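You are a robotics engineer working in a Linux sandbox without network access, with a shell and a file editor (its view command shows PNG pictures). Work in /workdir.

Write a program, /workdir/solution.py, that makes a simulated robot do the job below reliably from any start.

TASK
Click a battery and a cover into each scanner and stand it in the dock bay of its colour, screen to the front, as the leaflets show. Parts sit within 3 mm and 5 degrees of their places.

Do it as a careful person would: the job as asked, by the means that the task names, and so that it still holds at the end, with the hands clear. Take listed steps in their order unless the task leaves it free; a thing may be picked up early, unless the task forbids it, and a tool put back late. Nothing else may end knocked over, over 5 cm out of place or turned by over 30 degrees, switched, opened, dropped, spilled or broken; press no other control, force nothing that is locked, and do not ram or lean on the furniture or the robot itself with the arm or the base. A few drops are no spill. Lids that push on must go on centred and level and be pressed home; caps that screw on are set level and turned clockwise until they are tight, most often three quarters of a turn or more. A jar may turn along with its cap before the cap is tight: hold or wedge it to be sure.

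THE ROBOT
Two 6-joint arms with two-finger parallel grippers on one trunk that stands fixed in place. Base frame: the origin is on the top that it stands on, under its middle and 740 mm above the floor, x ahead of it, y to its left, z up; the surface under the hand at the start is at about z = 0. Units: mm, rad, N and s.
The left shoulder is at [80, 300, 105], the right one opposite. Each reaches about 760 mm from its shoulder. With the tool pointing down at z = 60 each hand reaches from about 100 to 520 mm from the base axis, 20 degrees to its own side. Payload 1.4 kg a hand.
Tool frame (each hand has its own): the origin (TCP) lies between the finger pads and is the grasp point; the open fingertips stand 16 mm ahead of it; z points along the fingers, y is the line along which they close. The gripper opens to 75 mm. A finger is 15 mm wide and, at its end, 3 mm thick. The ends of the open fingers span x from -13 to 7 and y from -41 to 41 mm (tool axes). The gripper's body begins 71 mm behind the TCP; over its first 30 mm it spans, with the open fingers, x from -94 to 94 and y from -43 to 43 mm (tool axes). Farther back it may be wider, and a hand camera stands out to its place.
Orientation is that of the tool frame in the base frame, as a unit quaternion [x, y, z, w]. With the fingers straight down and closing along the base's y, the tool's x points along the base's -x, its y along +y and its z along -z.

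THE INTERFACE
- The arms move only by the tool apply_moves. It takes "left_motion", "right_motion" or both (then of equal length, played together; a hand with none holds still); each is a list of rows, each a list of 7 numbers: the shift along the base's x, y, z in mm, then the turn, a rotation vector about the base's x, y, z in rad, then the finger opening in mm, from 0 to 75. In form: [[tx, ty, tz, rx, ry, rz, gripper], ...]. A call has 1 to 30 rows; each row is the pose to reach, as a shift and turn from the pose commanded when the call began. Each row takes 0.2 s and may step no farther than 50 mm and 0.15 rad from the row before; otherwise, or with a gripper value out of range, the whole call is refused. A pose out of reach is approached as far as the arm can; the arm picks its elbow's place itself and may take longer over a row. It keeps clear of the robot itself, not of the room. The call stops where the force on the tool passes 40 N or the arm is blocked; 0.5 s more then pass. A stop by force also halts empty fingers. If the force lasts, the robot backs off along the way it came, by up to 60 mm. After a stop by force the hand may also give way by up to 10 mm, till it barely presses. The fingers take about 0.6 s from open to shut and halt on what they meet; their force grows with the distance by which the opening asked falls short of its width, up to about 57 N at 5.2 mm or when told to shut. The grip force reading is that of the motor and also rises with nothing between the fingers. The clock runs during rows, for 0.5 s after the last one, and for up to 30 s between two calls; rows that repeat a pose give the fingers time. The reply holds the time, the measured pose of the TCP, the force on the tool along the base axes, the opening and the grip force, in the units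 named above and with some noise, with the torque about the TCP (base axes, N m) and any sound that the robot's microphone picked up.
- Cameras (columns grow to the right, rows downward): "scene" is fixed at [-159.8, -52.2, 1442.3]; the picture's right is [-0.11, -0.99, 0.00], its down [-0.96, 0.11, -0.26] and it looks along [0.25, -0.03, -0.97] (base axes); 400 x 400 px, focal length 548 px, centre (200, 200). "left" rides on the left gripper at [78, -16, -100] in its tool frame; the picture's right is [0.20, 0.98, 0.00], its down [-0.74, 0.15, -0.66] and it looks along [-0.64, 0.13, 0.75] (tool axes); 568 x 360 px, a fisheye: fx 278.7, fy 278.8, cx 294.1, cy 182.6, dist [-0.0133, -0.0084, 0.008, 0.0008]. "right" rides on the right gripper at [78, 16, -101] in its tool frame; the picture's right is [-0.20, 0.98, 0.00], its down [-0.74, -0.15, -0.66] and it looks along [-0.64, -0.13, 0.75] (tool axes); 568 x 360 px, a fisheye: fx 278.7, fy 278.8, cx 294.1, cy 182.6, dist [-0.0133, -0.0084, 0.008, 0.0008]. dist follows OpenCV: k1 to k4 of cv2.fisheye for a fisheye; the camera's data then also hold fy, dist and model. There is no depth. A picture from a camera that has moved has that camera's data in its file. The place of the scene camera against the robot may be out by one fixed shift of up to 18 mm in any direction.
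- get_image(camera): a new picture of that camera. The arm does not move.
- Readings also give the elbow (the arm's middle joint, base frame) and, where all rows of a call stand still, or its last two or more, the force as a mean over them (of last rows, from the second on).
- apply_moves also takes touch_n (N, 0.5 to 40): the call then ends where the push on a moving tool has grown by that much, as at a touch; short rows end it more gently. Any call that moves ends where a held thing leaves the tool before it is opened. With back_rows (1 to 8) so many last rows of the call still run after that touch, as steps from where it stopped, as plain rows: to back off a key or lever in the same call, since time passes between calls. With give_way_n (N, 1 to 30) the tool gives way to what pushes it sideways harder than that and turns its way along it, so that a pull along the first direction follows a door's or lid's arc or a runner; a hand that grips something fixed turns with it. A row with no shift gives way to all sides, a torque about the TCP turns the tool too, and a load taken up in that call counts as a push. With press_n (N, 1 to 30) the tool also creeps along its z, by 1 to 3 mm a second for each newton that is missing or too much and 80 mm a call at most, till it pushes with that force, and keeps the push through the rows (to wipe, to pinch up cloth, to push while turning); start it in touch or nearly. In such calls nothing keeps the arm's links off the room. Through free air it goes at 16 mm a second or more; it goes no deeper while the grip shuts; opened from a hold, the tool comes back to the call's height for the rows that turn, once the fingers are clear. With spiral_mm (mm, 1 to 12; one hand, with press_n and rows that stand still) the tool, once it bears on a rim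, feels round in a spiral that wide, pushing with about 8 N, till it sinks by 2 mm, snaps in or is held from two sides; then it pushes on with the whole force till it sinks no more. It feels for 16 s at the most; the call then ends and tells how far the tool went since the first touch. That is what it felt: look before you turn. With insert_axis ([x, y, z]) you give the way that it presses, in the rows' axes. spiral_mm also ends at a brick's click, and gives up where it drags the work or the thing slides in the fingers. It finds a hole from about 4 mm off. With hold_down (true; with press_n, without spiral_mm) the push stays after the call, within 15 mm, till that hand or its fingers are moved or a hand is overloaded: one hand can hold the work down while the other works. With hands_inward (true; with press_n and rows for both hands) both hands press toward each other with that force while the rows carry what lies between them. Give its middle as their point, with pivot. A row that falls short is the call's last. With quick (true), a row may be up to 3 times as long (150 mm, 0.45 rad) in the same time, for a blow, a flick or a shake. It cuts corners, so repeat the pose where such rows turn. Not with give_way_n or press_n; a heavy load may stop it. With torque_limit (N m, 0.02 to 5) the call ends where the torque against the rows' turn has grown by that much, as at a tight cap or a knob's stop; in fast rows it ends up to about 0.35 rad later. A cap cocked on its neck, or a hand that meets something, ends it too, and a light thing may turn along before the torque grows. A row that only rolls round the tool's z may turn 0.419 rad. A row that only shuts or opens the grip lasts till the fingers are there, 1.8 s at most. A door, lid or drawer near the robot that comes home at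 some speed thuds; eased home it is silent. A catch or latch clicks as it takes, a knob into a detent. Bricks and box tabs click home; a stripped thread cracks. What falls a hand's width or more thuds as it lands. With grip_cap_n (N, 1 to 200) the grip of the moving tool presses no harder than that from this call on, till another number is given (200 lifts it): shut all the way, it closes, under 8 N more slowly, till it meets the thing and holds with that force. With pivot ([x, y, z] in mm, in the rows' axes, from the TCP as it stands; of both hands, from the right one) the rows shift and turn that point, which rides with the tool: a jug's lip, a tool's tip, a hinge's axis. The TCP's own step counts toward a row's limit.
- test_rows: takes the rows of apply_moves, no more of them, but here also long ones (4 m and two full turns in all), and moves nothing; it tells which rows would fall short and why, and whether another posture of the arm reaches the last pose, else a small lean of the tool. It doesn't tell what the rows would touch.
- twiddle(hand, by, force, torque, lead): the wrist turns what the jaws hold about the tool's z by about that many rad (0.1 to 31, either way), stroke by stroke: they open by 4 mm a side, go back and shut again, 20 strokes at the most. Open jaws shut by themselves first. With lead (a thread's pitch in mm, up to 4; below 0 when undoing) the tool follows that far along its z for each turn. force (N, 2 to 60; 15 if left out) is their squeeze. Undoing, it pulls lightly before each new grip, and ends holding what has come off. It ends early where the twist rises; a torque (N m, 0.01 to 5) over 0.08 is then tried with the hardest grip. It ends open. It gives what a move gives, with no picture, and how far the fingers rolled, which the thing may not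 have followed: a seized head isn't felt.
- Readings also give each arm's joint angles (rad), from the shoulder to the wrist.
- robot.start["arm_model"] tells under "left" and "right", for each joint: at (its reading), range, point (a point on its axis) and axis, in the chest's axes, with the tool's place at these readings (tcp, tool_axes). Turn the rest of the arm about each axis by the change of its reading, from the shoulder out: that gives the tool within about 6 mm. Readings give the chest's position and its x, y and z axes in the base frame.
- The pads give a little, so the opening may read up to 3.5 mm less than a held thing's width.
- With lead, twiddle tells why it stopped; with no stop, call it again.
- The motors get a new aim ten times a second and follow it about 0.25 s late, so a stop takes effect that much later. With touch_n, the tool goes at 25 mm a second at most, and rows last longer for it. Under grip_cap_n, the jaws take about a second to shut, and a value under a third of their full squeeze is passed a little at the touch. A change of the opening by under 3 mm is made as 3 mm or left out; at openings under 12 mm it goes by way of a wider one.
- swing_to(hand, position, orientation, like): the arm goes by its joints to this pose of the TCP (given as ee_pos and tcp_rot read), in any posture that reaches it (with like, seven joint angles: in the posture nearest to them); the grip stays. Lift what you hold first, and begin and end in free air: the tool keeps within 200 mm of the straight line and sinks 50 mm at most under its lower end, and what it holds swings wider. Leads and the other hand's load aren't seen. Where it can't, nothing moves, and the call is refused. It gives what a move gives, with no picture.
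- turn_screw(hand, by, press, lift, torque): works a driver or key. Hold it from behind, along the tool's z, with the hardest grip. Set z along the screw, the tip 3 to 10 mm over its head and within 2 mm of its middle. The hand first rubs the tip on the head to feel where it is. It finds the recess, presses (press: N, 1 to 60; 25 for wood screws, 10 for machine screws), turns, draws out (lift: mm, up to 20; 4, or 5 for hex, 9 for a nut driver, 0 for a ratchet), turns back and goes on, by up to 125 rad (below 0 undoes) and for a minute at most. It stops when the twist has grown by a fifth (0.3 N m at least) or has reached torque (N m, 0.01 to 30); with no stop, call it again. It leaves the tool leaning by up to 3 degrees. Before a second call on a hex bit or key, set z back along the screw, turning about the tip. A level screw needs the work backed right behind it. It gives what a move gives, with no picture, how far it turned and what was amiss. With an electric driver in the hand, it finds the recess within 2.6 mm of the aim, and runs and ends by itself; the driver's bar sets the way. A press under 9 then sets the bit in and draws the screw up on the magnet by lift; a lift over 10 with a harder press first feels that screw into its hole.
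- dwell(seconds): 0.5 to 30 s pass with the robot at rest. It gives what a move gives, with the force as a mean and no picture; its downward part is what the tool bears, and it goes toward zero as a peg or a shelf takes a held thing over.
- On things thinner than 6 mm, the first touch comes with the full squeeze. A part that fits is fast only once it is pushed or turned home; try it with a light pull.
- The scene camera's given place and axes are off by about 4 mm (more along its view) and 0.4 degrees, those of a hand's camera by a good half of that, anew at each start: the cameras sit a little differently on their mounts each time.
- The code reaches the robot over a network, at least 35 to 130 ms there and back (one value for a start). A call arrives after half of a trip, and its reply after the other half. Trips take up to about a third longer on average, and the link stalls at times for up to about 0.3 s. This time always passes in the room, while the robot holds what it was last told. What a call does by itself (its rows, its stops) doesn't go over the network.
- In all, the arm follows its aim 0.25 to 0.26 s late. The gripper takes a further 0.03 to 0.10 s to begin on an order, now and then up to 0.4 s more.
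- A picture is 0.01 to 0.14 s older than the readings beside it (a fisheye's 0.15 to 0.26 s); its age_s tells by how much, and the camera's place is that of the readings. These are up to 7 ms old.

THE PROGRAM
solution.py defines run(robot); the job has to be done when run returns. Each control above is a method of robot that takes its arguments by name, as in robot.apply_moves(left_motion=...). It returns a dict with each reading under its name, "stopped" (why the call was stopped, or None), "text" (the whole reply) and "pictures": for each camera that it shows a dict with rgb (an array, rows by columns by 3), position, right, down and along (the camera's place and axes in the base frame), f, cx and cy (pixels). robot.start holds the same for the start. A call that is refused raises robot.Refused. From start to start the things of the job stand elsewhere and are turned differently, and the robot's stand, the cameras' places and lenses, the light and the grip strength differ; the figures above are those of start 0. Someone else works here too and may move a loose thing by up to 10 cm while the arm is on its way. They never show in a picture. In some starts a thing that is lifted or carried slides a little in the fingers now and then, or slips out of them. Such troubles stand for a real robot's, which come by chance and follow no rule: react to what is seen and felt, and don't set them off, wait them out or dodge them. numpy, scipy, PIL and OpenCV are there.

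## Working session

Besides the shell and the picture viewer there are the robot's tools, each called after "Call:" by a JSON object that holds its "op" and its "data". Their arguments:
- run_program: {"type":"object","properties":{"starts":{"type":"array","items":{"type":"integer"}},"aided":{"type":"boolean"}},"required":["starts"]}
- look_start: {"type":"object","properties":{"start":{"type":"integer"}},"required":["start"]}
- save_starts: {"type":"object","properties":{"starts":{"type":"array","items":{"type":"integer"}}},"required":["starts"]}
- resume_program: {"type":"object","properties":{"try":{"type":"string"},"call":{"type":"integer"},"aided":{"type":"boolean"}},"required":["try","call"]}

Start 0 reads:
t: 0.0
left_ee_pos: [397.9, 293.9, 114.8]
left_tcp_rot: [-0.002, 1.0, -0.006, -0.005]
left_contact_force: [-0.5, 0.0, -0.3]
left_moment: [0.03, 0.0, 0.02]
left_finger_gap: 74.9
left_finger_force: 0.0
left_joint angles: [0.01, 0.438, 0.0, 1.332, 1.382, 1.559, 0.014]
left_elbow: [191.9, 298.9, 344.1]
right_ee_pos: [398.7, -295.8, 121.9]
right_tcp_rot: [-0.007, 1.0, 0.004, -0.009]
right_contact_force: [-0.8, 0.0, -0.2]
right_moment: [0.0, -0.02, 0.02]
right_finger_gap: 74.9
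right_finger_force: 0.1
right_joint angles: [0.009, 0.452, 0.0, 1.283, 1.424, 1.562, -0.007]
right_elbow: [195.1, -299.1, 342.0]
chest position: [-0.0, -0.0, 105.1]
chest axes: [[1.0, 0.0, 0.0], [0.0, 1.0, 0.0], [0.0, 0.0, 1.0]]
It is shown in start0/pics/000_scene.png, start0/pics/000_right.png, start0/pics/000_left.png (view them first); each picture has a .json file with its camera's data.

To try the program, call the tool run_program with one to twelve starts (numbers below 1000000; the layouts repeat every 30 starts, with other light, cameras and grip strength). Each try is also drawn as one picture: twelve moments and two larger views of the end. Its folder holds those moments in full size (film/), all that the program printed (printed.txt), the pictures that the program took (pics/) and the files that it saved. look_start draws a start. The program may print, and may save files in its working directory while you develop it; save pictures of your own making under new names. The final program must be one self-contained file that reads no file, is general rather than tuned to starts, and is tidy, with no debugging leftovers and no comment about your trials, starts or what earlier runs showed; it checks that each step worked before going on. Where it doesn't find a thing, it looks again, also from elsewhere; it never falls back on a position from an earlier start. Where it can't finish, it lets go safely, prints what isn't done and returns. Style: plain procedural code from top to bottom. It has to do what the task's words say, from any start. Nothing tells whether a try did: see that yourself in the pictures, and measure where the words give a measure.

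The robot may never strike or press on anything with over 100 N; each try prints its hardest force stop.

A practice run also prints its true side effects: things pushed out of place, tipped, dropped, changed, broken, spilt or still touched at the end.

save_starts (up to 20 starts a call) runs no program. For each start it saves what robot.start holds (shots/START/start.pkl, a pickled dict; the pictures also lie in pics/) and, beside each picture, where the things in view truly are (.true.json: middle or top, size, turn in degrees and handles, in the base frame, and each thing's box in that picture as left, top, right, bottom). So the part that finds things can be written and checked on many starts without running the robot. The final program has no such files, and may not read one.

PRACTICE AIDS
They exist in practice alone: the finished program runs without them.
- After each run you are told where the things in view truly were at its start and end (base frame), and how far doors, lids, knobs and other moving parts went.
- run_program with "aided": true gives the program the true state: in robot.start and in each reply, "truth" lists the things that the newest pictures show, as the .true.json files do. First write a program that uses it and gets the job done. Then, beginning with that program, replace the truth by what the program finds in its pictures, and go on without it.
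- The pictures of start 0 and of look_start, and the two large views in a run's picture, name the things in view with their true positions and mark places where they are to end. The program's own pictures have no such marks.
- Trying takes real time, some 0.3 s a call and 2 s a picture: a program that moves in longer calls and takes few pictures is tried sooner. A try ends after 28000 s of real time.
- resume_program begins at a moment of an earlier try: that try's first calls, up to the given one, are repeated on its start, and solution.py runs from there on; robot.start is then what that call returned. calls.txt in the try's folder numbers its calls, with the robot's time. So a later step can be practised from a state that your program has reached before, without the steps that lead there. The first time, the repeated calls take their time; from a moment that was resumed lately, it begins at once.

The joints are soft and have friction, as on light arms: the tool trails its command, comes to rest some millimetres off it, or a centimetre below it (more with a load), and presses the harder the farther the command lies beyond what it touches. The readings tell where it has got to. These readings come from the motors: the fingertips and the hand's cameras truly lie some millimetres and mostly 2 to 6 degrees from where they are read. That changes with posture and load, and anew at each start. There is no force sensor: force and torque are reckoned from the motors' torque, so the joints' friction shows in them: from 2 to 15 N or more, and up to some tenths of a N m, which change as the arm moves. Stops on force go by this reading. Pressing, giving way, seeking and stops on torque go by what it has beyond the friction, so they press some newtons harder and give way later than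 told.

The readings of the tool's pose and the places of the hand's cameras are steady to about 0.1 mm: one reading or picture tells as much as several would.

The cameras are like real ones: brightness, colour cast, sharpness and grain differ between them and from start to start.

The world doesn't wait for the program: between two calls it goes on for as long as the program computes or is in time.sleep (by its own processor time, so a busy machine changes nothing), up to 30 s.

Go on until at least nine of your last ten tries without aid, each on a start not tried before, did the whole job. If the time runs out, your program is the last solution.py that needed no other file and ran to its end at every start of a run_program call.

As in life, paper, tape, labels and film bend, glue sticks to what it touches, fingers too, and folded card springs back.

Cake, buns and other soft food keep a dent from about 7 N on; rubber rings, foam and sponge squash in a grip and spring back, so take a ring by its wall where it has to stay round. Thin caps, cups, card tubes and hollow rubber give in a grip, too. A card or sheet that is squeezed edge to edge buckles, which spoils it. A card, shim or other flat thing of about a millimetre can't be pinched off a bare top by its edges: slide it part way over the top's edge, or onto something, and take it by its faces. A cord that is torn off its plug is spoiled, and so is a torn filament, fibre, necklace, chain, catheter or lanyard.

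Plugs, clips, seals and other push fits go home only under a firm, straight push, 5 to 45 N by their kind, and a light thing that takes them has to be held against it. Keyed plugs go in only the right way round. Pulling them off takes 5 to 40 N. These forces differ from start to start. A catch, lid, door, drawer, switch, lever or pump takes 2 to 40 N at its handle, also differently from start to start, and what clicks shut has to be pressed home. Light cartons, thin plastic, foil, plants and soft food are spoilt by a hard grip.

```bash
cd /workdir; ls -laR . | head -50; for f in start0/pics/*.json; do echo $f; cat $f; echo; done; nproc; free -g; python3 -c "import cv2, scipy, numpy; print(cv2.__version__, scipy.__version__, numpy.__version__)"; pip list 2>/dev/null
```

```text
.:
total 16
drwxr-xr-x  4 agent agent 4096 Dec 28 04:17 .
drwxr-xr-x 22 root  root  4096 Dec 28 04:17 ..
drwxr-xr-x  2 agent agent 4096 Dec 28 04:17 pics
drwxr-xr-x  3 agent agent 4096 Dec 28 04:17 start0

./pics:
total 8
drwxr-xr-x 2 agent agent 4096 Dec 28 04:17 .
drwxr-xr-x 4 agent agent 4096 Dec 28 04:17 ..

./start0:
total 12
drwxr-xr-x 3 agent agent 4096 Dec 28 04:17 .
drwxr-xr-x 4 agent agent 4096 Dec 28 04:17 ..
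drwxr-xr-x 2 agent agent 4096 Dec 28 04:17 pics

./start0/pics:
total 800
drwxr-xr-x 2 agent agent   4096 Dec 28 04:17 .
drwxr-xr-x 3 agent agent   4096 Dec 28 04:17 ..
-rw-r--r-- 1 agent agent    270 Jan  1  1970 000_left.json
-rw-r--r-- 1 agent agent 257775 Jan  1  1970 000_left.png
-rw-r--r-- 1 agent agent    272 Jan  1  1970 000_right.json
-rw-r--r-- 1 agent agent 272762 Jan  1  1970 000_right.png
-rw-r--r-- 1 agent agent    196 Jan  1  1970 000_scene.json
-rw-r--r-- 1 agent agent 265929 Jan  1  1970 000_scene.png
start0/pics/000_left.json
{"position": [320.1, 278.3, 216.2], "right": [-0.205, 0.9787, -0.0102], "down": [0.7441, 0.1626, 0.648], "along": [0.6359, 0.1252, -0.7616], "f": 278.7, "cx": 294.1, "cy": 182.6, "fy": 278.8, "dist": [-0.0133, -0.0084, 0.008, 0.0008], "model": "fisheye", "age_s": 0.207}
start0/pics/000_right.json
{"position": [321.8, -281.7, 223.6], "right": [0.1899, 0.9818, 0.0052], "down": [0.7518, -0.1488, 0.6423], "along": [0.6314, -0.118, -0.7664], "f": 278.7, "cx": 294.1, "cy": 182.6, "fy": 278.8, "dist": [-0.0133, -0.0084, 0.008, 0.0008], "model": "fisheye", "age_s": 0.242}
start0/pics/000_scene.json
{"position": [-159.8, -52.2, 1442.3], "right": [-0.11, -0.9939, 0.0], "down": [-0.9608, 0.1064, -0.2562], "along": [0.2546, -0.0282, -0.9666], "f": 548.4, "cx": 200.0, "cy": 200.0, "age_s": 0.044}
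2
               total        used        free      shared  buff/cache   available
Mem:               3           0           3           0           0           3
Swap:              0           0           0
4.12.0 1.16.1 2.3.5
```

View /workdir/start0/pics/000_scene.png

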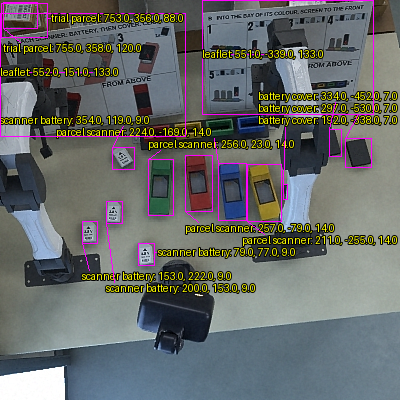

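View /workdir/start0/pics/000_right.png

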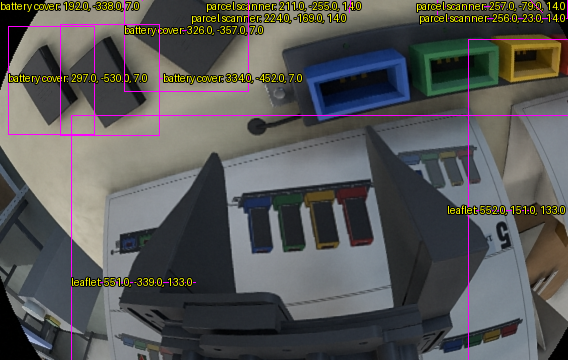

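View /workdir/start0/pics/000_left.png

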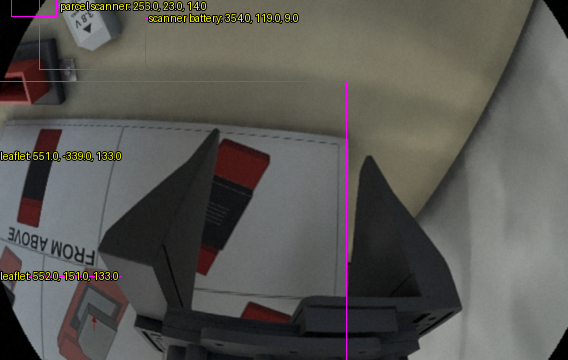

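Call:
{"op": "save_starts", "data": {"starts": [0,1,2,3,4,5,6,7,8,9,10,11,12,13,14,15,16,17,18,19]}}

```text
shots/0: start.pkl, pics/000_scene.true.json, pics/000_right.true.json, pics/000_left.true.json
shots/1: start.pkl, pics/000_scene.true.json, pics/000_right.true.json, pics/000_left.true.json
shots/2: start.pkl, pics/000_scene.true.json, pics/000_right.true.json, pics/000_left.true.json
shots/3: start.pkl, pics/000_scene.true.json, pics/000_right.true.json, pics/000_left.true.json
shots/4: start.pkl, pics/000_scene.true.json, pics/000_right.true.json, pics/000_left.true.json
shots/5: start.pkl, pics/000_scene.true.json, pics/000_right.true.json, pics/000_left.true.json
shots/6: start.pkl, pics/000_scene.true.json, pics/000_right.true.json, pics/000_left.true.json
shots/7: start.pkl, pics/000_scene.true.json, pics/000_right.true.json, pics/000_left.true.json
shots/8: start.pkl, pics/000_scene.true.json, pics/000_right.true.json, pics/000_left.true.json
shots/9: start.pkl, pics/000_scene.true.json, pics/000_right.true.json, pics/000_left.true.json
shots/10: start.pkl, pics/000_scene.true.json, pics/000_right.true.json, pics/000_left.true.json
shots/11: start.pkl, pics/000_scene.true.json, pics/000_right.true.json, pics/000_left.true.json
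shots/12: start.pkl, pics/000_scene.true.json, pics/000_right.true.json, pics/000_left.true.json
shots/13: start.pkl, pics/000_scene.true.json, pics/000_right.true.json, pics/000_left.true.json
shots/14: start.pkl, pics/000_scene.true.json, pics/000_right.true.json, pics/000_left.true.json
shots/15: start.pkl, pics/000_scene.true.json, pics/000_right.true.json, pics/000_left.true.json
shots/16: start.pkl, pics/000_scene.true.json, pics/000_right.true.json, pics/000_left.true.json
shots/17: start.pkl, pics/000_scene.true.json, pics/000_right.true.json, pics/000_left.true.json
shots/18: start.pkl, pics/000_scene.true.json, pics/000_right.true.json, pics/000_left.true.json
shots/19: start.pkl, pics/000_scene.true.json, pics/000_right.true.json, pics/000_left.true.json
```

Call:
{"op": "look_start", "data": {"start": 1}}

```text
t: 0.0
left_ee_pos: [397.7, 294.6, 114.1]
left_tcp_rot: [-0.003, 1.0, -0.006, -0.005]
left_contact_force: [-0.3, 0.4, 0.7]
left_moment: [0.0, 0.0, -0.03]
left_finger_gap: 75.0
left_finger_force: 0.1
left_joint angles: [0.009, 0.438, 0.0, 1.335, 1.379, 1.559, 0.014]
left_elbow: [192.0, 298.9, 344.0]
right_ee_pos: [398.6, -294.1, 121.9]
right_tcp_rot: [0.002, 1.0, 0.006, -0.009]
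right_contact_force: [-0.8, -0.4, 0.2]
right_moment: [0.0, 0.05, 0.01]
right_finger_gap: 75.0
right_finger_force: 0.1
right_joint angles: [0.009, 0.452, 0.0, 1.285, 1.422, 1.559, 0.012]
right_elbow: [195.1, -298.9, 342.0]
chest position: [-0.0, -0.0, 105.0]
chest axes: [[1.0, 0.0, 0.0], [0.0, 1.0, 0.0], [0.0, 0.0, 1.0]]
pictures: runs/002_start1/pics/000_scene.png, runs/002_start1/pics/000_right.png, runs/002_start1/pics/000_left.png
```

```bash
cd /workdir; ls shots/0 shots/0/pics; cat shots/0/pics/000_scene.true.json; echo; python3 -c "
import pickle
d=pickle.load(open('shots/0/start.pkl','rb'))
for k,v in d.items():
    if k=='pictures':
        for c,p in v.items(): print(c,{a:(b if a!='rgb' else b.shape) for a,b in p.items()})
    else: print(k,v)
"
```

```text
shots/0:
pics
start.pkl

shots/0/pics:
000_left.json
000_left.png
000_left.true.json
000_right.json
000_right.png
000_right.true.json
000_scene.json
000_scene.png
000_scene.true.json
{"time_s": 0.0, "things": [{"name": "parcel scanner", "centre": [257.0, -79.0, 14.0], "size": [56.0, 150.0, 28.0], "yaw": -89.0, "tilt": 0, "foot_top_z": [0.0, 28.0], "box": [185, 155, 212, 211]}, {"name": "parcel scanner", "centre": [211.0, -255.0, 14.0], "size": [56.0, 150.0, 28.0], "yaw": -82.0, "tilt": 0, "foot_top_z": [0.0, 28.0], "box": [247, 164, 281, 221]}, {"name": "parcel scanner", "centre": [256.0, 23.0, 14.0], "size": [56.0, 150.0, 28.0], "yaw": -99.0, "tilt": 0, "foot_top_z": [0.0, 28.0], "box": [148, 159, 173, 215]}, {"name": "parcel scanner", "centre": [224.0, -169.0, 14.0], "size": [56.0, 150.0, 28.0], "yaw": -89.0, "tilt": 0, "foot_top_z": [0.0, 28.0], "box": [218, 163, 246, 220]}, {"name": "scanner battery", "centre": [79.0, 77.0, 9.0], "size": [36.0, 56.0, 18.0], "yaw": -90.0, "tilt": 0, "foot_top_z": [0.0, 18.0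], "box": [138, 243, 154, 265]}, {"name": "battery cover", "centre": [192.0, -338.0, 7.0], "size": [52.0, 72.0, 14.0], "yaw": -87.0, "tilt": 0, "foot_top_z": [0.0, 14.0], "box": [283, 184, 287, 199]}, {"name": "scanner battery", "centre": [153.0, 222.0, 9.0], "size": [36.0, 56.0, 18.0], "yaw": -93.0, "tilt": 0, "foot_top_z": [0.0, 18.0], "box": [82, 221, 97, 243]}, {"name": "battery cover", "centre": [297.0, -530.0, 7.0], "size": [52.0, 72.0, 14.0], "yaw": -85.0, "tilt": 0, "foot_top_z": [0.0, 14.0], "box": [345, 138, 371, 167]}, {"name": "scanner battery", "centre": [354.0, 119.0, 9.0], "size": [36.0, 56.0, 18.0], "yaw": -63.0, "tilt": 0, "foot_top_z": [0.0, 18.0], "box": [112, 147, 134, 169]}, {"name": "battery cover", "centre": [326.0, -357.0, 7.0], "size": [52.0, 72.0, 14.0], "yaw": -58.0, "tilt": 0, "foot_top_z": [0.0, 14.0]}, {"name": "scanner battery", "centre": [200.0, 153.0, 9.0], "size": [36.0, 56.0, 18.0], "yaw": -98.0, "tilt": 0, "foot_top_z": [0.0, 18.0], "box": [106, 201, 122, 223]}, {"name": "battery cover", "centre": [334.0, -452.0, 7.0], "size": [52.0, 72.0, 14.0], "yaw": -86.0, "tilt": 0, "foot_top_z": [0.0, 14.0], "box": [329, 129, 341, 156]}, {"name": "leaflet", "centre": [551.0, -339.0, 133.0], "size": [420.0, 193.0, 265.0], "yaw": -91.0, "tilt": 0, "foot_top_z": [0.0, 265.0], "box": [202, 0, 373, 114]}, {"name": "leaflet", "centre": [552.0, 151.0, 133.0], "size": [420.0, 193.0, 265.0], "yaw": -87.0, "tilt": 0, "foot_top_z": [0.0, 265.0], "box": [0, 13, 185, 136]}, {"name": "trial parcel", "centre": [753.0, 356.0, 88.0], "size": [110.0, 80.0, 35.0], "yaw": 97.0, "tilt": 0, "foot_top_z": [70.0, 105.0], "box": [1, 3, 47, 37]}, {"name": "trial parcel", "centre": [755.0, 358.0, 120.0], "size": [80.0, 60.0, 30.0], "yaw": 81.0, "tilt": 0, "foot_top_z": [105.0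, 135.0], "box": [3, 2, 37, 28]}]}
stopped None
text t: 0.0
left_ee_pos: [397.9, 293.9, 114.8]
left_tcp_rot: [-0.002, 1.0, -0.006, -0.005]
left_contact_force: [-0.5, 0.0, -0.3]
left_moment: [0.03, 0.0, 0.02]
left_finger_gap: 74.9
left_finger_force: 0.0
left_joint angles: [0.01, 0.438, 0.0, 1.332, 1.382, 1.559, 0.014]
left_elbow: [191.9, 298.9, 344.1]
right_ee_pos: [398.7, -295.8, 121.9]
right_tcp_rot: [-0.007, 1.0, 0.004, -0.009]
right_contact_force: [-0.8, 0.0, -0.2]
right_moment: [0.0, -0.02, 0.02]
right_finger_gap: 74.9
right_finger_force: 0.1
right_joint angles: [0.009, 0.452, 0.0, 1.283, 1.424, 1.562, -0.007]
right_elbow: [195.1, -299.1, 342.0]
chest position: [-0.0, -0.0, 105.1]
chest axes: [[1.0, 0.0, 0.0], [0.0, 1.0, 0.0], [0.0, 0.0, 1.0]]
t 0.0
left_ee_pos [397.9, 293.9, 114.8]
left_tcp_rot [-0.002, 1.0, -0.006, -0.005]
left_contact_force [-0.5, 0.0, -0.3]
left_moment [0.03, 0.0, 0.02]
left_finger_gap 74.9
left_finger_force 0.0
left_joint angles [0.01, 0.438, 0.0, 1.332, 1.382, 1.559, 0.014]
left_elbow [191.9, 298.9, 344.1]
right_ee_pos [398.7, -295.8, 121.9]
right_tcp_rot [-0.007, 1.0, 0.004, -0.009]
right_contact_force [-0.8, 0.0, -0.2]
right_moment [0.0, -0.02, 0.02]
right_finger_gap 74.9
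right_finger_force 0.1
right_joint angles [0.009, 0.452, 0.0, 1.283, 1.424, 1.562, -0.007]
right_elbow [195.1, -299.1, 342.0]
chest position [-0.0, -0.0, 105.1]
chest axes [[1.0, 0.0, 0.0], [0.0, 1.0, 0.0], [0.0, 0.0, 1.0]]
scene {'position': array([-159.8,  -52.2, 1442.3]), 'right': array([-0.11  , -0.9939,  0.    ]), 'down': array([-0.9608,  0.1064, -0.2562]), 'along': array([ 0.2546, -0.0282, -0.9666]), 'f': 548.4, 'cx': 200.0, 'cy': 200.0, 'age_s': 0.044, 'rgb': (400, 400, 3)}
right {'position': array([ 321.8, -281.7,  223.6]), 'right': array([0.1899, 0.9818, 0.0052]), 'down': array([ 0.7518, -0.1488,  0.6423]), 'along': array([ 0.6314, -0.118 , -0.7664]), 'f': 278.7, 'cx': 294.1, 'cy': 182.6, 'fy': 278.8, 'dist': array([-0.0133, -0.0084,  0.008 ,  0.0008]), 'model': 'fisheye', 'age_s': 0.242, 'rgb': (360, 568, 3)}
left {'position': array([320.1, 278.3, 216.2]), 'right': array([-0.205 ,  0.9787, -0.0102]), 'down': array([0.7441, 0.1626, 0.648 ]), 'along': array([ 0.6359,  0.1252, -0.7616]), 'f': 278.7, 'cx': 294.1, 'cy': 182.6, 'fy': 278.8, 'dist': array([-0.0133, -0.0084,  0.008 ,  0.0008]), 'model': 'fisheye', 'age_s': 0.207, 'rgb': (360, 568, 3)}
arm_model {'left': {'at': [0.0103, 0.43825, 0.0, 1.33099, 1.38178, 1.5584, 0.01379], 'range': [[-2.58309, 3.01942], [-1.53589, 2.05949], [0.0, 0.0], [0.03491, 3.05433], [-1.53589, 1.53589], [0.03491, 3.10669], [-2.05949, 2.05949]], 'point': [[60.0, 300.0, -40.9], [80.0, 299.8, 0.0], [80.0, 299.8, 0.0], [192.0, 298.6, 239.1], [444.0, 296.0, 249.6], [482.8, 295.7, 175.2], [443.0, 295.6, 140.3]], 'axis': [[0.0, 0.0, -1.0], [0.0103, 0.9999, 0.0], [0.0, 0.0, 0.0], [0.0103, 0.9999, 0.0], [0.0103, 0.9999, 0.0], [0.9999, -0.0103, -0.0094], [0.0096, 0.0123, 0.9999]], 'slides': [False, False, False, False, False, False, False], 'tcp':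 [397.8, 293.9, 9.8], 'tool_axes': [[-1.0, -0.0035, 0.0096], [-0.0036, 0.9999, -0.0123], [-0.0096, -0.0123, -0.9999]]}, 'right': {'at': [0.0082, 0.45274, 0.0, 1.28317, 1.42349, 1.56155, -0.00611], 'range': [[-2.58309, 3.01942], [-1.53589, 2.05949], [0.0, 0.0], [0.03491, 3.05433], [-1.53589, 1.53589], [0.03491, 3.10669], [-2.05949, 2.05949]], 'point': [[60.0, -300.0, -40.9], [80.0, -299.8, 0.0], [80.0, -299.8, 0.0], [195.5, -298.9, 237.4], [447.0, -296.8, 256.4], [485.2, -296.5, 181.7], [445.1, -296.5, 147.1]], 'axis': [[0.0, 0.0, 1.0], [-0.0081, 1.0, 0.0], [0.0, 0.0, 0.0], [-0.0081, 1.0, 0.0], [-0.0081, 1.0, 0.0], [-0.9998, -0.0081, 0.0178], [-0.0179, 0.009, -0.9998]], 'slides': [False, False, False, False, False, False, False], 'tcp': [398.7, -296.0, 16.9], 'tool_axes': [[-0.9997, -0.0143, 0.0178], [-0.0141, 0.9999, 0.0093], [-0.0179, 0.009, -0.9998]]}}
```

Call:
{"op": "save_starts", "data": {"starts": [20,21,22,23,24,25,26,27,28,29]}}

```text
shots/20: start.pkl, pics/000_scene.true.json, pics/000_right.true.json, pics/000_left.true.json
shots/21: start.pkl, pics/000_scene.true.json, pics/000_right.true.json, pics/000_left.true.json
shots/22: start.pkl, pics/000_scene.true.json, pics/000_right.true.json, pics/000_left.true.json
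shots/23: start.pkl, pics/000_scene.true.json, pics/000_right.true.json, pics/000_left.true.json
shots/24: start.pkl, pics/000_scene.true.json, pics/000_right.true.json, pics/000_left.true.json
shots/25: start.pkl, pics/000_scene.true.json, pics/000_right.true.json, pics/000_left.true.json
shots/26: start.pkl, pics/000_scene.true.json, pics/000_right.true.json, pics/000_left.true.json
shots/27: start.pkl, pics/000_scene.true.json, pics/000_right.true.json, pics/000_left.true.json
shots/28: start.pkl, pics/000_scene.true.json, pics/000_right.true.json, pics/000_left.true.json
shots/29: start.pkl, pics/000_scene.true.json, pics/000_right.true.json, pics/000_left.true.json
```

```bash
cd /workdir; mkdir -p tmp; python3 -c "
import pickle, numpy as np, cv2, json
ims=[pickle.load(open(f'shots/{i}/start.pkl','rb'))['pictures']['scene']['rgb'] for i in range(30)]
for k in range(3):
    sub=ims[k*12:k*12+12]
    while len(sub)<12: sub.append(sub[0]*0)
    M=np.vstack([np.hstack(sub[r*4:r*4+4]) for r in range(3)])
    cv2.imwrite(f'tmp/m{k}.png',M[...,::-1])
cv2.imwrite('tmp/s0.png',cv2.resize(ims[0],None,fx=3,fy=3,interpolation=cv2.INTER_CUBIC)[...,::-1])
"
```

```text
(no output)
```

View /workdir/tmp/s0.png

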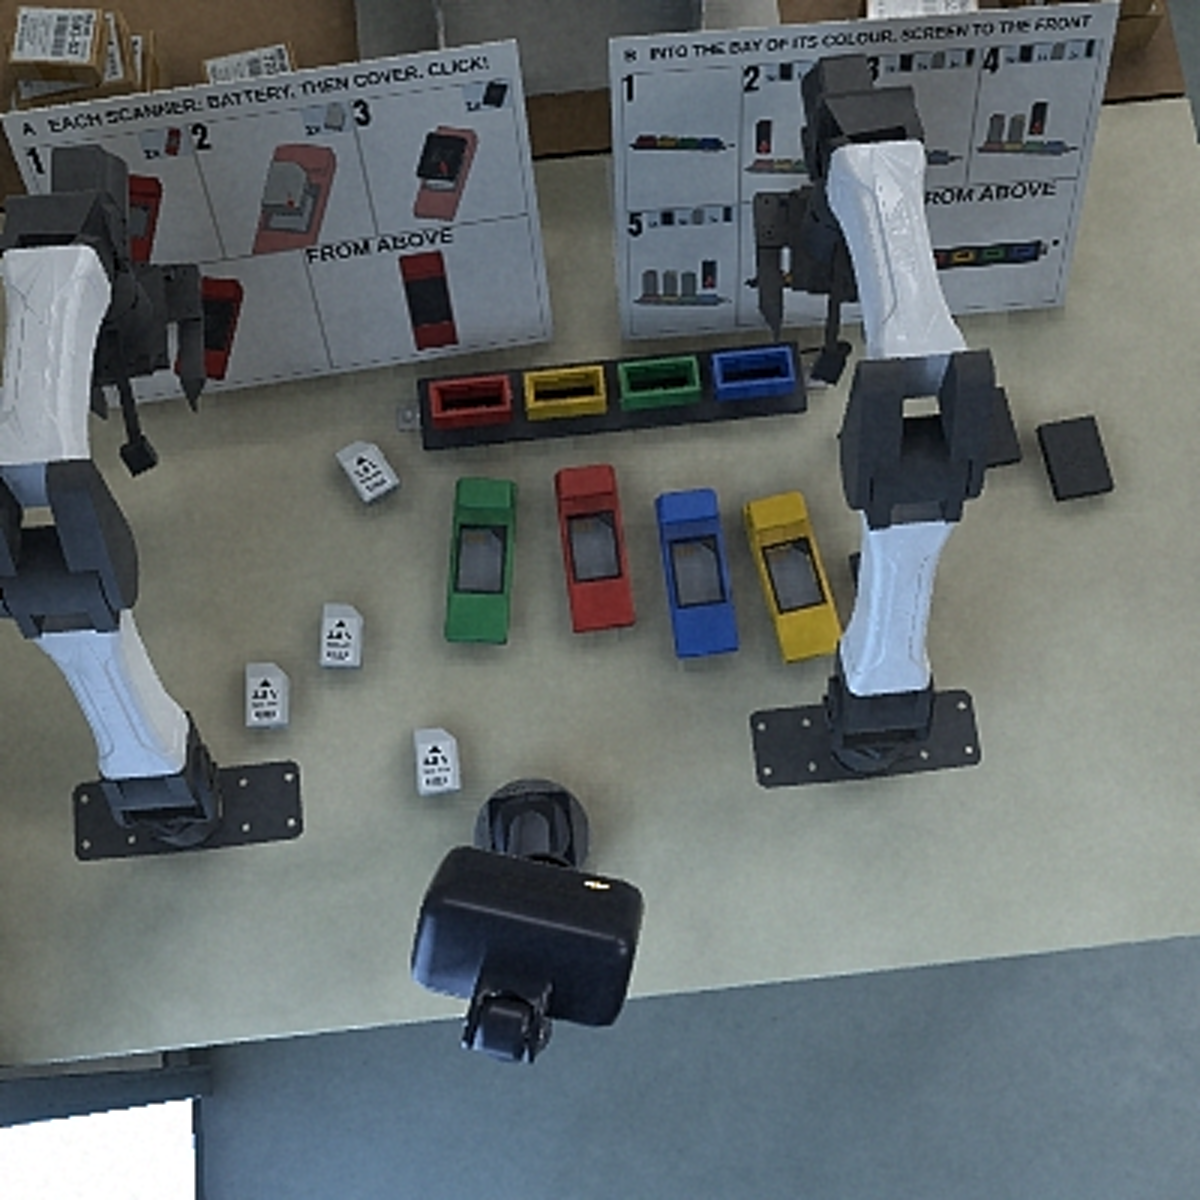

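View /workdir/tmp/m0.png

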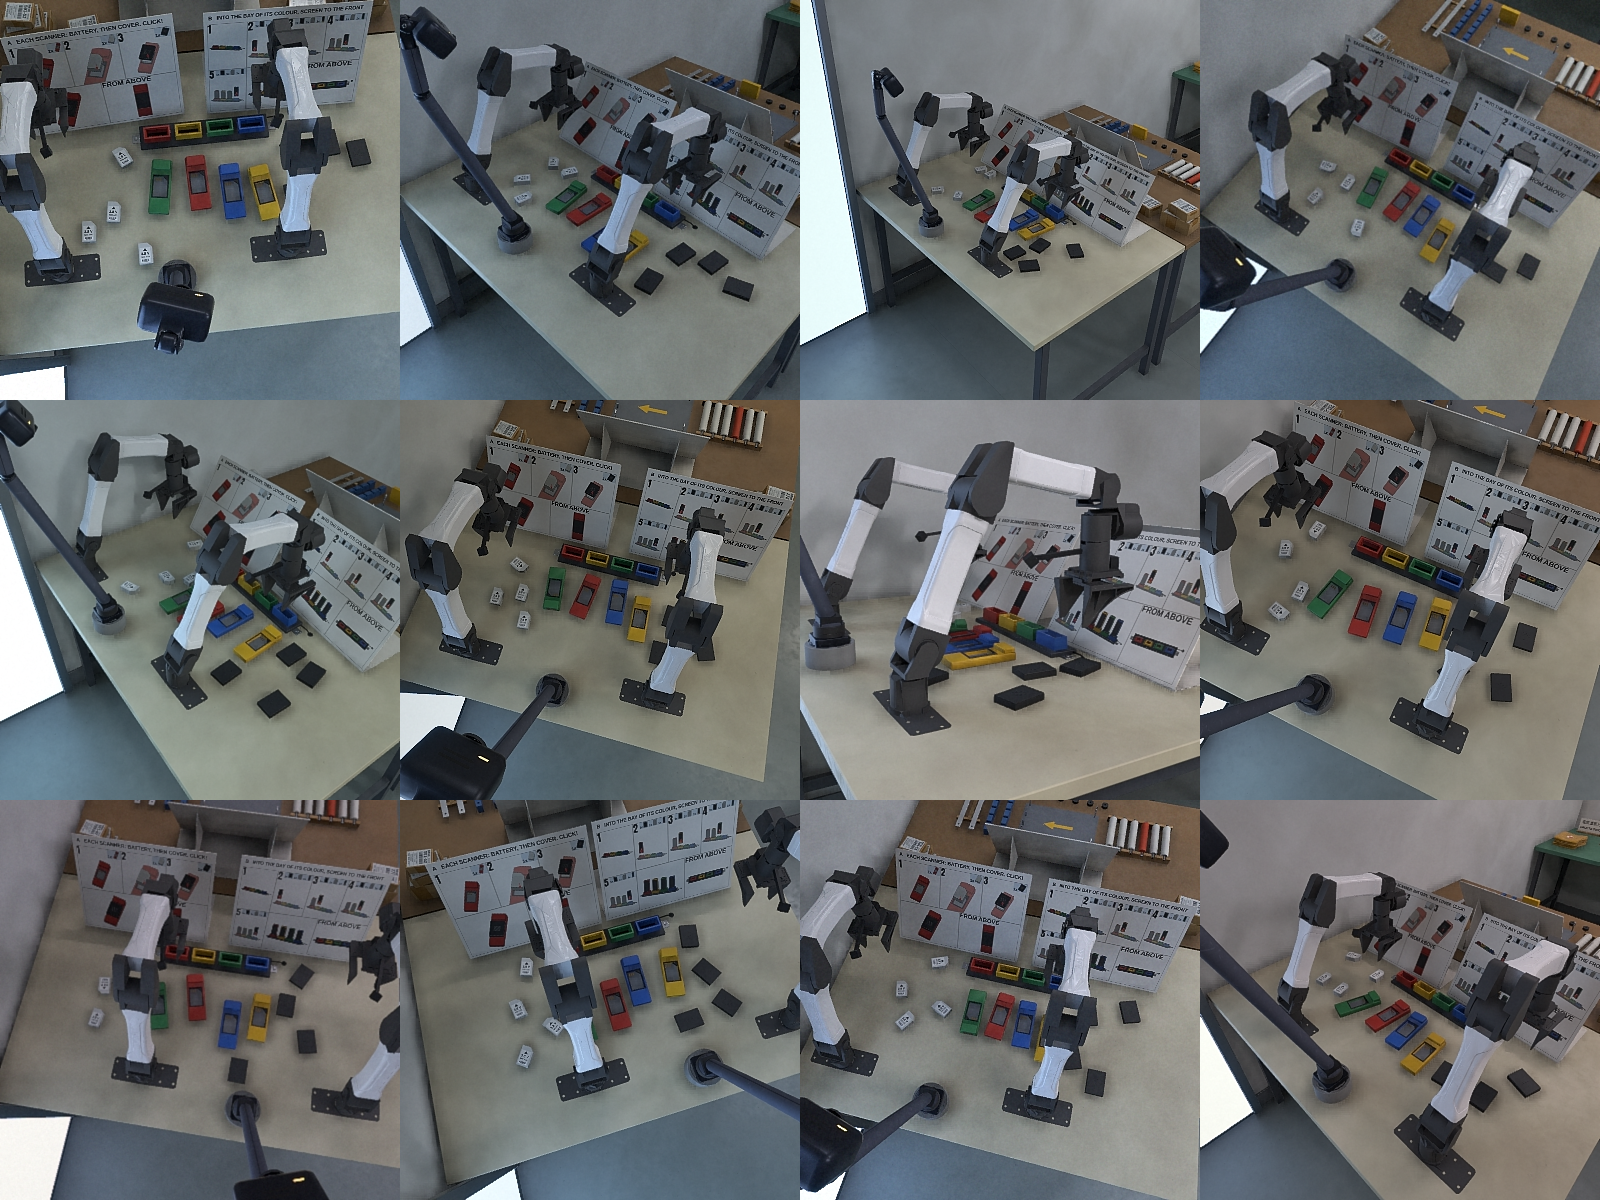

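View /workdir/tmp/m1.png

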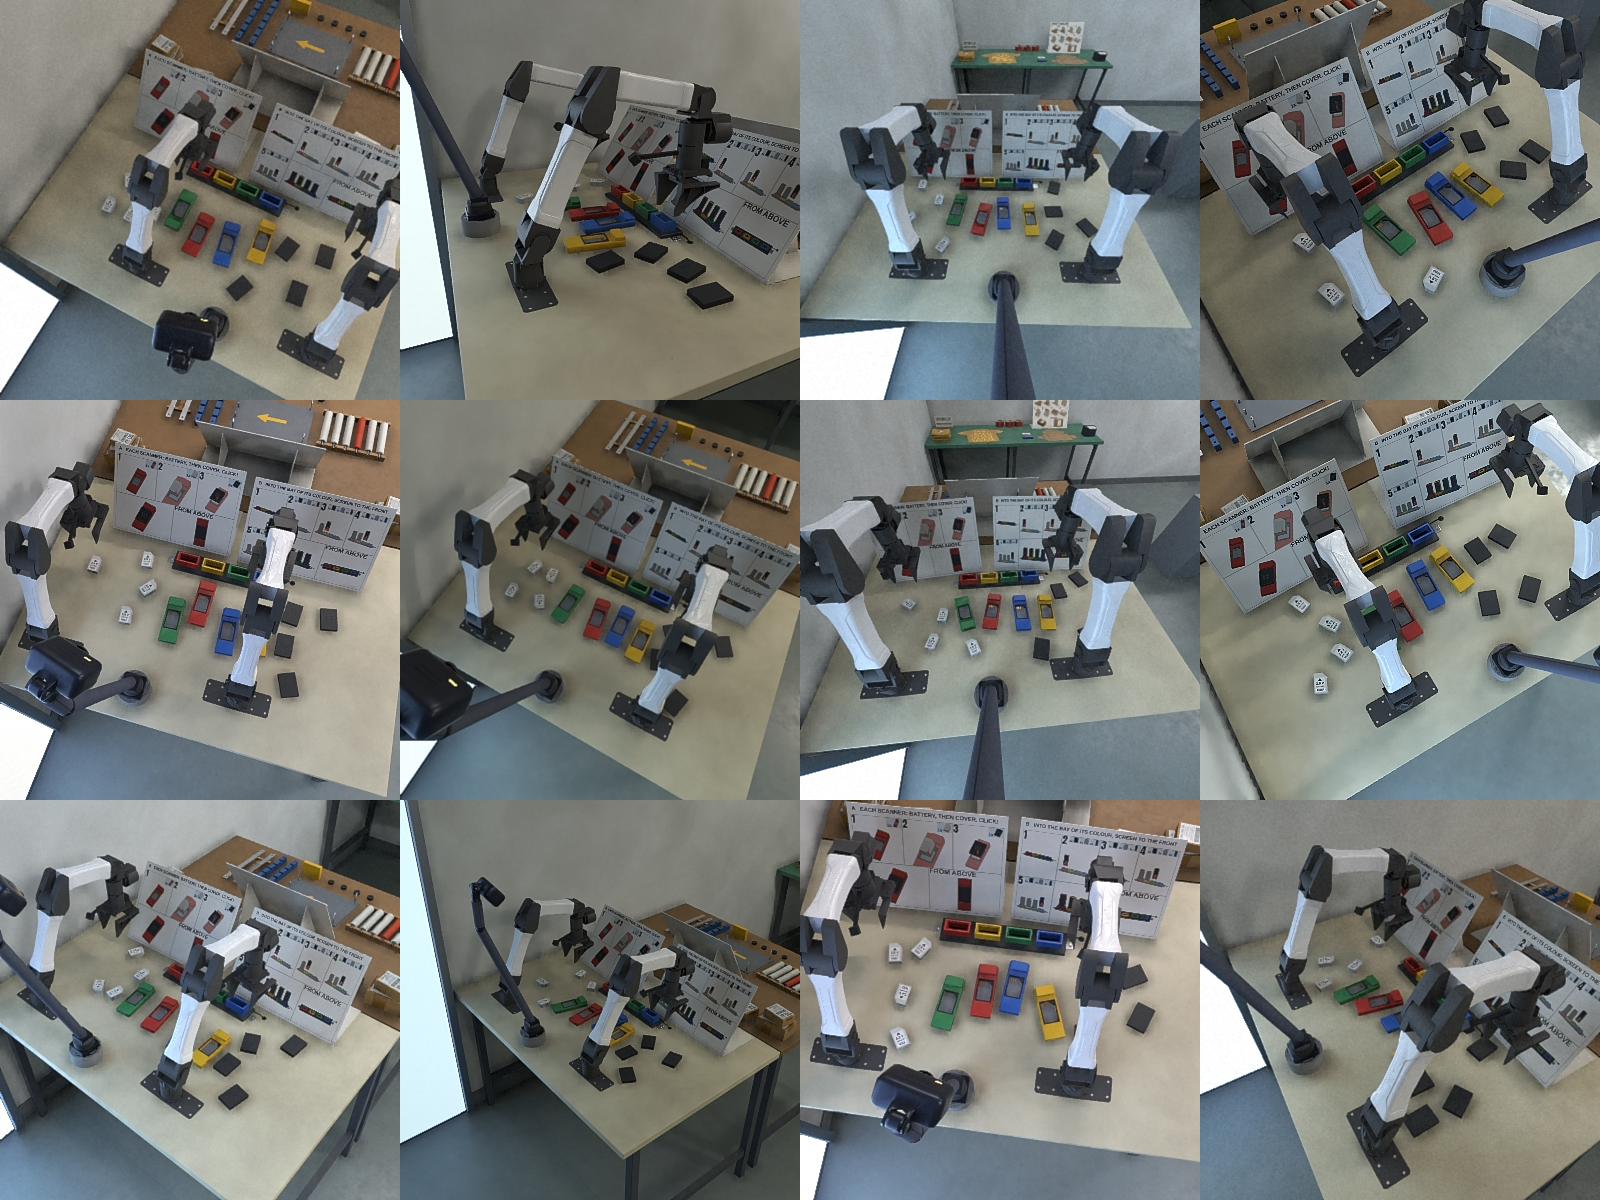

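```bash
cd /workdir; python3 -c "
import pickle, numpy as np, json
for i in range(30):
    d=pickle.load(open(f'shots/{i}/start.pkl','rb'))
    T={}
    for c in ['scene','left','right']:
        for t in json.load(open(f'shots/{i}/pics/000_{c}.true.json'))['things']:
            T[(t['name'],tuple(t['centre']))]=t
    print(i,'L',np.round(d['left_ee_pos']).astype(int),'R',np.round(d['right_ee_pos']).astype(int),'cam',np.round(d['pictures']['scene']['position']).astype(int), 'f', d['pictures']['scene']['f'],d['pictures']['left']['f'])
    for n in ['parcel scanner','scanner battery','battery cover','leaflet']:
        print('   ',n[-7:],' '.join(f\"({t['centre'][0]:.0f},{t['centre'][1]:.0f},{t['yaw']:.0f})\" for k,t in sorted(T.items(),key=lambda kv:-kv[0][1][1]) if k[0]==n))
    o=set(k[0] for k in T)-{'parcel scanner','scanner battery','battery cover','leaflet','trial parcel'}
    if o and i<3: print(o)
"
```

```text
0 L [398 294 115] R [ 399 -296  122] cam [-160  -52 1442] f 548.4 278.7
    scanner (256,23,-99) (257,-79,-89) (224,-169,-89) (211,-255,-82)
    battery (153,222,-93) (200,153,-98) (354,119,-63) (79,77,-90)
    y cover (192,-338,-87) (326,-357,-58) (334,-452,-86) (297,-530,-85)
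    leaflet (552,151,-87) (551,-339,-91)
1 L [398 295 114] R [ 399 -294  122] cam [-505 -860 1017] f 475.9 278.7
    scanner (236,38,-81) (249,-56,-92) (199,-176,-90) (201,-254,-90)
    battery (190,216,53) (328,213,-44) (330,132,67) (133,131,-98)
    y cover (166,-376,-79) (306,-376,-96) (346,-460,-95) (317,-561,-161)
    leaflet (554,123,-90) (556,-343,-92)
2 L [397 295 110] R [ 398 -294  122] cam [ -938 -1568  1325] f 549.5 278.7
    scanner (274,42,-82) (261,-62,-86) (318,-186,-90) (322,-273,-96)
    battery (445,247,-110) (183,226,-116) (455,185,-86) (228,131,-49)
    y cover (161,-327,-95) (266,-356,-80) (151,-419,-121) (348,-465,-31)
    leaflet (603,118,-89) (604,-347,-90)
3 L [397 295 114] R [ 398 -294  122] cam [ -60 -251 1092] f 337.3 278.7
    scanner (310,91,-82) (321,-24,-95) (313,-111,-93) (268,-198,-89)
    battery (290,272,-166) (175,237,-96) (280,173,-87) (159,49,107)
    y cover (223,-291,-72) (381,-309,-108) (280,-400,179) (352,-488,-88)
    leaflet (597,194,-87) (607,-288,-91)
4 L [395 294 118] R [ 398 -295  122] cam [-315 -971 1023] f 455.1 278.7
    scanner (241,-43,-90) (251,-133,-88) (309,-209,-88) (320,-329,-86)
    battery (440,182,-107) (125,104,-160) (254,79,178) (323,26,-83)
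    y cover (181,-360,-84) (375,-414,-88) (372,-499,-76) (223,-513,90)
    leaflet (598,94,-87) (603,-368,-93)
5 L [398 294 114] R [ 398 -295  122] cam [  -3 -134 1076] f 333.6 278.7
    scanner (320,96,98) (320,-12,-97) (327,-120,-85) (290,-205,-87)
    battery (244,273,-88) (370,238,155) (278,195,-90) (189,160,-84)
    y cover (197,-291,-90) (324,-309,-95) (363,-399,-78) (247,-431,-72)
    leaflet (604,173,-90) (612,-325,-90)
6 L [398 295 115] R [ 397 -295  122] cam [ -234 -1140   371] f 549.5 278.7
    scanner (286,116,-111) (304,17,-88) (281,-59,-89) (275,-137,-91)
    battery (411,387,-9) (443,305,-113) (277,229,-122) (376,220,-77)
    y cover (134,-189,-70) (335,-256,-93) (431,-281,-72) (238,-359,-76)
    leaflet (600,232,-88) (604,-247,-90)
7 L [397 295 111] R [ 399 -295  121] cam [ -72 -287 1078] f 400.0 278.7
    scanner (274,107,-100) (269,-10,-81) (294,-109,-84) (318,-208,-83)
    battery (349,304,-67) (446,252,86) (162,213,166) (245,188,-87)
    y cover (216,-305,-120) (371,-323,-108) (229,-436,-68) (391,-450,-84)
    leaflet (612,187,-91) (604,-297,-90)
8 L [398 294 110] R [ 398 -294  122] cam [ -19  114 1108] f 361.4 278.7
    scanner (270,300,-76) (316,185,-78) (245,67,-90) (281,-21,-92)
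    battery (309,482,98) (201,481,-97) (267,392,-133) (433,374,-81)
    y cover (108,24,-92) (335,-102,-94) (441,-144,-120) (228,-174,-80)
    leaflet (610,390,-91) (614,-102,-90)
9 L [398 294 116] R [ 398 -295  123] cam [ -32  322 1069] f 376.7 278.7
    scanner (237,283,-88) (247,176,-91) (300,96,-93) (294,-16,-100)
    battery (174,463,-125) (316,451,-81) (435,396,-109) (237,365,-54)
    y cover (141,-14,2) (392,-108,-102) (267,-117,-61) (159,-139,-55)
    leaflet (610,346,-90) (614,-90,-90)
10 L [397 294 114] R [ 398 -295  122] cam [ -72 -230 1079] f 359.5 278.7
    scanner (297,-43,93) (303,-129,-95) (295,-210,-88) (266,-289,-90)
    battery (318,204,-73) (217,156,-121) (442,113,-157) (284,59,-25)
    y cover (227,-371,-72) (377,-402,-77) (169,-453,-90) (418,-529,108)
    leaflet (604,73,-90) (604,-397,-90)
11 L [398 294 106] R [ 398 -295  122] cam [-234 -480  775] f 332.0 278.7
    scanner (253,203,-108) (287,89,-95) (283,0,-84) (253,-98,-86)
    battery (422,436,-159) (255,398,-80) (262,303,-78) (407,273,-85)
    y cover (243,-190,-81) (347,-205,-55) (256,-300,-86) (371,-355,162)
    leaflet (602,277,-88) (605,-185,-92)
12 L [397 295 114] R [ 398 -295  122] cam [-177  -59 1410] f 443.8 278.7
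    scanner (291,267,91) (240,174,-89) (253,74,-81) (312,-24,-85)
    battery (195,493,-85) (308,478,-57) (199,409,-90) (243,343,-87)
    y cover (141,-25,-114) (330,-110,-103) (209,-194,-85) (364,-232,-84)
    leaflet (604,373,-90) (604,-97,-90)
13 L [398 295 115] R [ 398 -295  122] cam [ -85 -984  444] f 373.8 278.7
    scanner (235,74,-103) (321,-26,-97) (325,-114,-91) (250,-201,-98)
    battery (445,236,-119) (340,220,-114) (161,177,-66) (253,171,-71)
    y cover (237,-296,-78) (357,-300,-60) (386,-401,-71) (373,-496,-91)
    leaflet (606,197,-90) (608,-301,-91)
14 L [397 294 115] R [ 397 -295  122] cam [-76   2 619] f 162.9 278.7
    scanner (304,205,-96) (263,94,79) (291,3,-87) (263,-110,-88)
    battery (254,397,-124) (445,397,-87) (355,295,-90) (145,230,-118)
    y cover (176,-199,-124) (305,-215,-178) (440,-241,-109) (231,-340,-59)
    leaflet (604,273,-90) (604,-197,-90)
15 L [397 294 115] R [ 399 -295  122] cam [-152  408  904] f 398.3 278.7
    scanner (266,136,-83) (227,29,-101) (245,-60,-88) (227,-141,-84)
    battery (212,342,-80) (364,321,-73) (271,248,83) (93,136,22)
    y cover (350,-246,-112) (202,-261,134) (211,-361,-83) (379,-377,-108)
    leaflet (558,209,-91) (557,-254,-89)
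16 L [397 294 114] R [ 398 -295  122] cam [-231 -275 1365] f 456.9 278.7
    scanner (241,-42,-87) (322,-118,-90) (253,-221,-86) (276,-314,-83)
    battery (362,267,-90) (217,106,-83) (426,103,-82) (327,66,-129)
    y cover (258,-401,-88) (369,-405,-95) (139,-438,-69) (382,-520,-79)
    leaflet (613,53,-90) (604,-397,-90)
17 L [397 294 116] R [ 397 -295  123] cam [ -67 -209 1042] f 309.1 278.7
    scanner (285,96,-94) (282,-25,-82) (295,-110,-88) (279,-195,-89)
    battery (235,307,-85) (359,285,-103) (356,210,94) (241,192,121)
    y cover (248,-277,-68) (354,-285,-55) (146,-379,-107) (395,-457,-61)
    leaflet (607,141,-91) (606,-306,-92)
18 L [397 294 114] R [ 398 -295  122] cam [-78  -8 618] f 179.9 278.7
    scanner (297,87,103) (295,-21,-102) (279,-133,-91) (273,-231,-96)
    battery (357,311,-35) (188,197,-107) (293,169,-98) (156,54,-68)
    y cover (130,-182,-107) (373,-310,-87) (161,-365,104) (429,-414,-66)
    leaflet (597,228,-85) (601,-261,-93)
19 L [397 294 114] R [ 398 -294  122] cam [ -95  409 1393] f 500.8 278.7
    scanner (255,263,-88) (265,181,-89) (313,74,-94) (317,-19,-82)
    battery (208,474,-114) (446,422,-68) (257,382,-62) (348,372,-59)
    y cover (172,-60,-112) (330,-122,-87) (149,-188,42) (333,-213,-63)
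    leaflet (602,367,-88) (602,-154,-93)
20 L [398 295 115] R [ 398 -295  122] cam [-619 -986 1334] f 549.5 278.7
    scanner (268,49,-84) (267,-63,-82) (251,-178,-73) (258,-284,-91)
    battery (448,225,-115) (231,198,127) (247,127,-104) (370,119,-91)
    y cover (245,-362,-93) (360,-367,-66) (163,-449,-101) (437,-478,-95)
    leaflet (606,122,-87) (611,-358,-89)
21 L [398 294 108] R [ 399 -295  121] cam [ -854 -1515  1381] f 549.5 278.7
    scanner (247,96,-104) (261,-6,-85) (301,-115,-94) (273,-198,-85)
    battery (254,320,179) (439,268,-75) (175,180,-95) (415,153,-53)
    y cover (235,-297,-95) (345,-303,-50) (155,-396,150) (343,-437,-70)
    leaflet (611,166,-91) (607,-332,-91)
22 L [398 294 113] R [ 398 -296  122] cam [-227 -160 1430] f 549.5 278.7
    scanner (235,60,-97) (282,-33,-91) (303,-113,-95) (245,-216,-71)
    battery (361,232,-80) (241,188,81) (121,170,-58) (385,159,-123)
    y cover (186,-316,-87) (387,-325,-93) (381,-433,29) (265,-464,-112)
    leaflet (605,163,-89) (609,-287,-92)
23 L [398 294 115] R [ 398 -296  122] cam [ -72 -600  798] f 342.6 278.7
    scanner (239,175,-87) (274,84,-102) (315,-14,-94) (288,-130,-83)
    battery (426,378,-177) (209,365,-109) (290,288,-63) (159,253,-81)
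    y cover (442,-221,-83) (223,-222,-93) (175,-311,-89) (283,-317,-62)
    leaflet (606,308,-90) (604,-197,-92)
24 L [397 294 114] R [ 398 -295  122] cam [ 13 437 918] f 395.3 278.7
    scanner (291,147,-69) (244,30,-92) (262,-54,-95) (238,-144,-83)
    battery (416,335,-92) (250,304,-167) (413,252,-91)
    y cover (207,-225,-95) (342,-244,-71) (164,-356,94) (306,-373,-73)
    leaflet (597,210,-86) (604,-247,-90)
25 L [398 294 114] R [ 398 -295  122] cam [-295 -624  891] f 313.4 278.7
    scanner (267,-9,-96) (254,-116,-100) (272,-214,-95) (262,-309,-94)
    battery (298,205,-84) (120,120,-101) (424,111,-71) (245,74,-76)
    y cover (256,-401,2) (375,-407,-115) (149,-451,-156) (332,-519,-128)
    leaflet (604,68,-89) (602,-427,-92)
26 L [398 294 115] R [ 398 -296  122] cam [-82  -5 614] f 182.5 278.7
    scanner (309,122,-93) (241,17,-89) (266,-85,-97) (247,-172,-86)
    battery (355,392,148) (314,238,-57) (425,233,107) (218,217,-100)
    y cover (255,-251,-91) (368,-270,-113) (235,-383,-72) (340,-392,-76)
    leaflet (604,223,-90) (614,-259,-90)
27 L [397 294 121] R [ 397 -295  127] cam [-564 -955 1357] f 549.5 278.7
    scanner (260,38,-94) (318,-63,-94) (316,-167,-93) (316,-265,-78)
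    battery (339,248,100) (268,135,-102) (401,130,-93) (128,48,-57)
    y cover (176,-238,-105) (336,-358,-89) (232,-444,-69) (338,-444,-52)
    leaflet (595,135,-86) (604,-347,-90)
28 L [398 294 119] R [ 397 -295  125] cam [ -740 -1135  1008] f 549.5 278.7
    scanner (275,123,-88) (270,33,-91) (271,-62,-86) (218,-166,-69)
    battery (227,334,-113) (367,262,-116) (266,220,-88) (143,207,-25)
    y cover (290,-267,-86) (177,-280,-87) (189,-390,-108) (361,-406,-98)
    leaflet (557,216,-91) (554,-247,-90)
29 L [398 294 114] R [ 397 -295  122] cam [-196 -282  903] f 461.6 278.7
    scanner (228,270,-93) (311,168,-87) (310,84,-94) (259,-20,-106)
    battery (438,484,-74) (264,412,50) (428,399,-127) (171,351,116)
    y cover (386,-111,-87) (232,-126,-93) (98,-128,-117) (426,-242,-59)
    leaflet (607,401,-91) (600,-91,-92)
```

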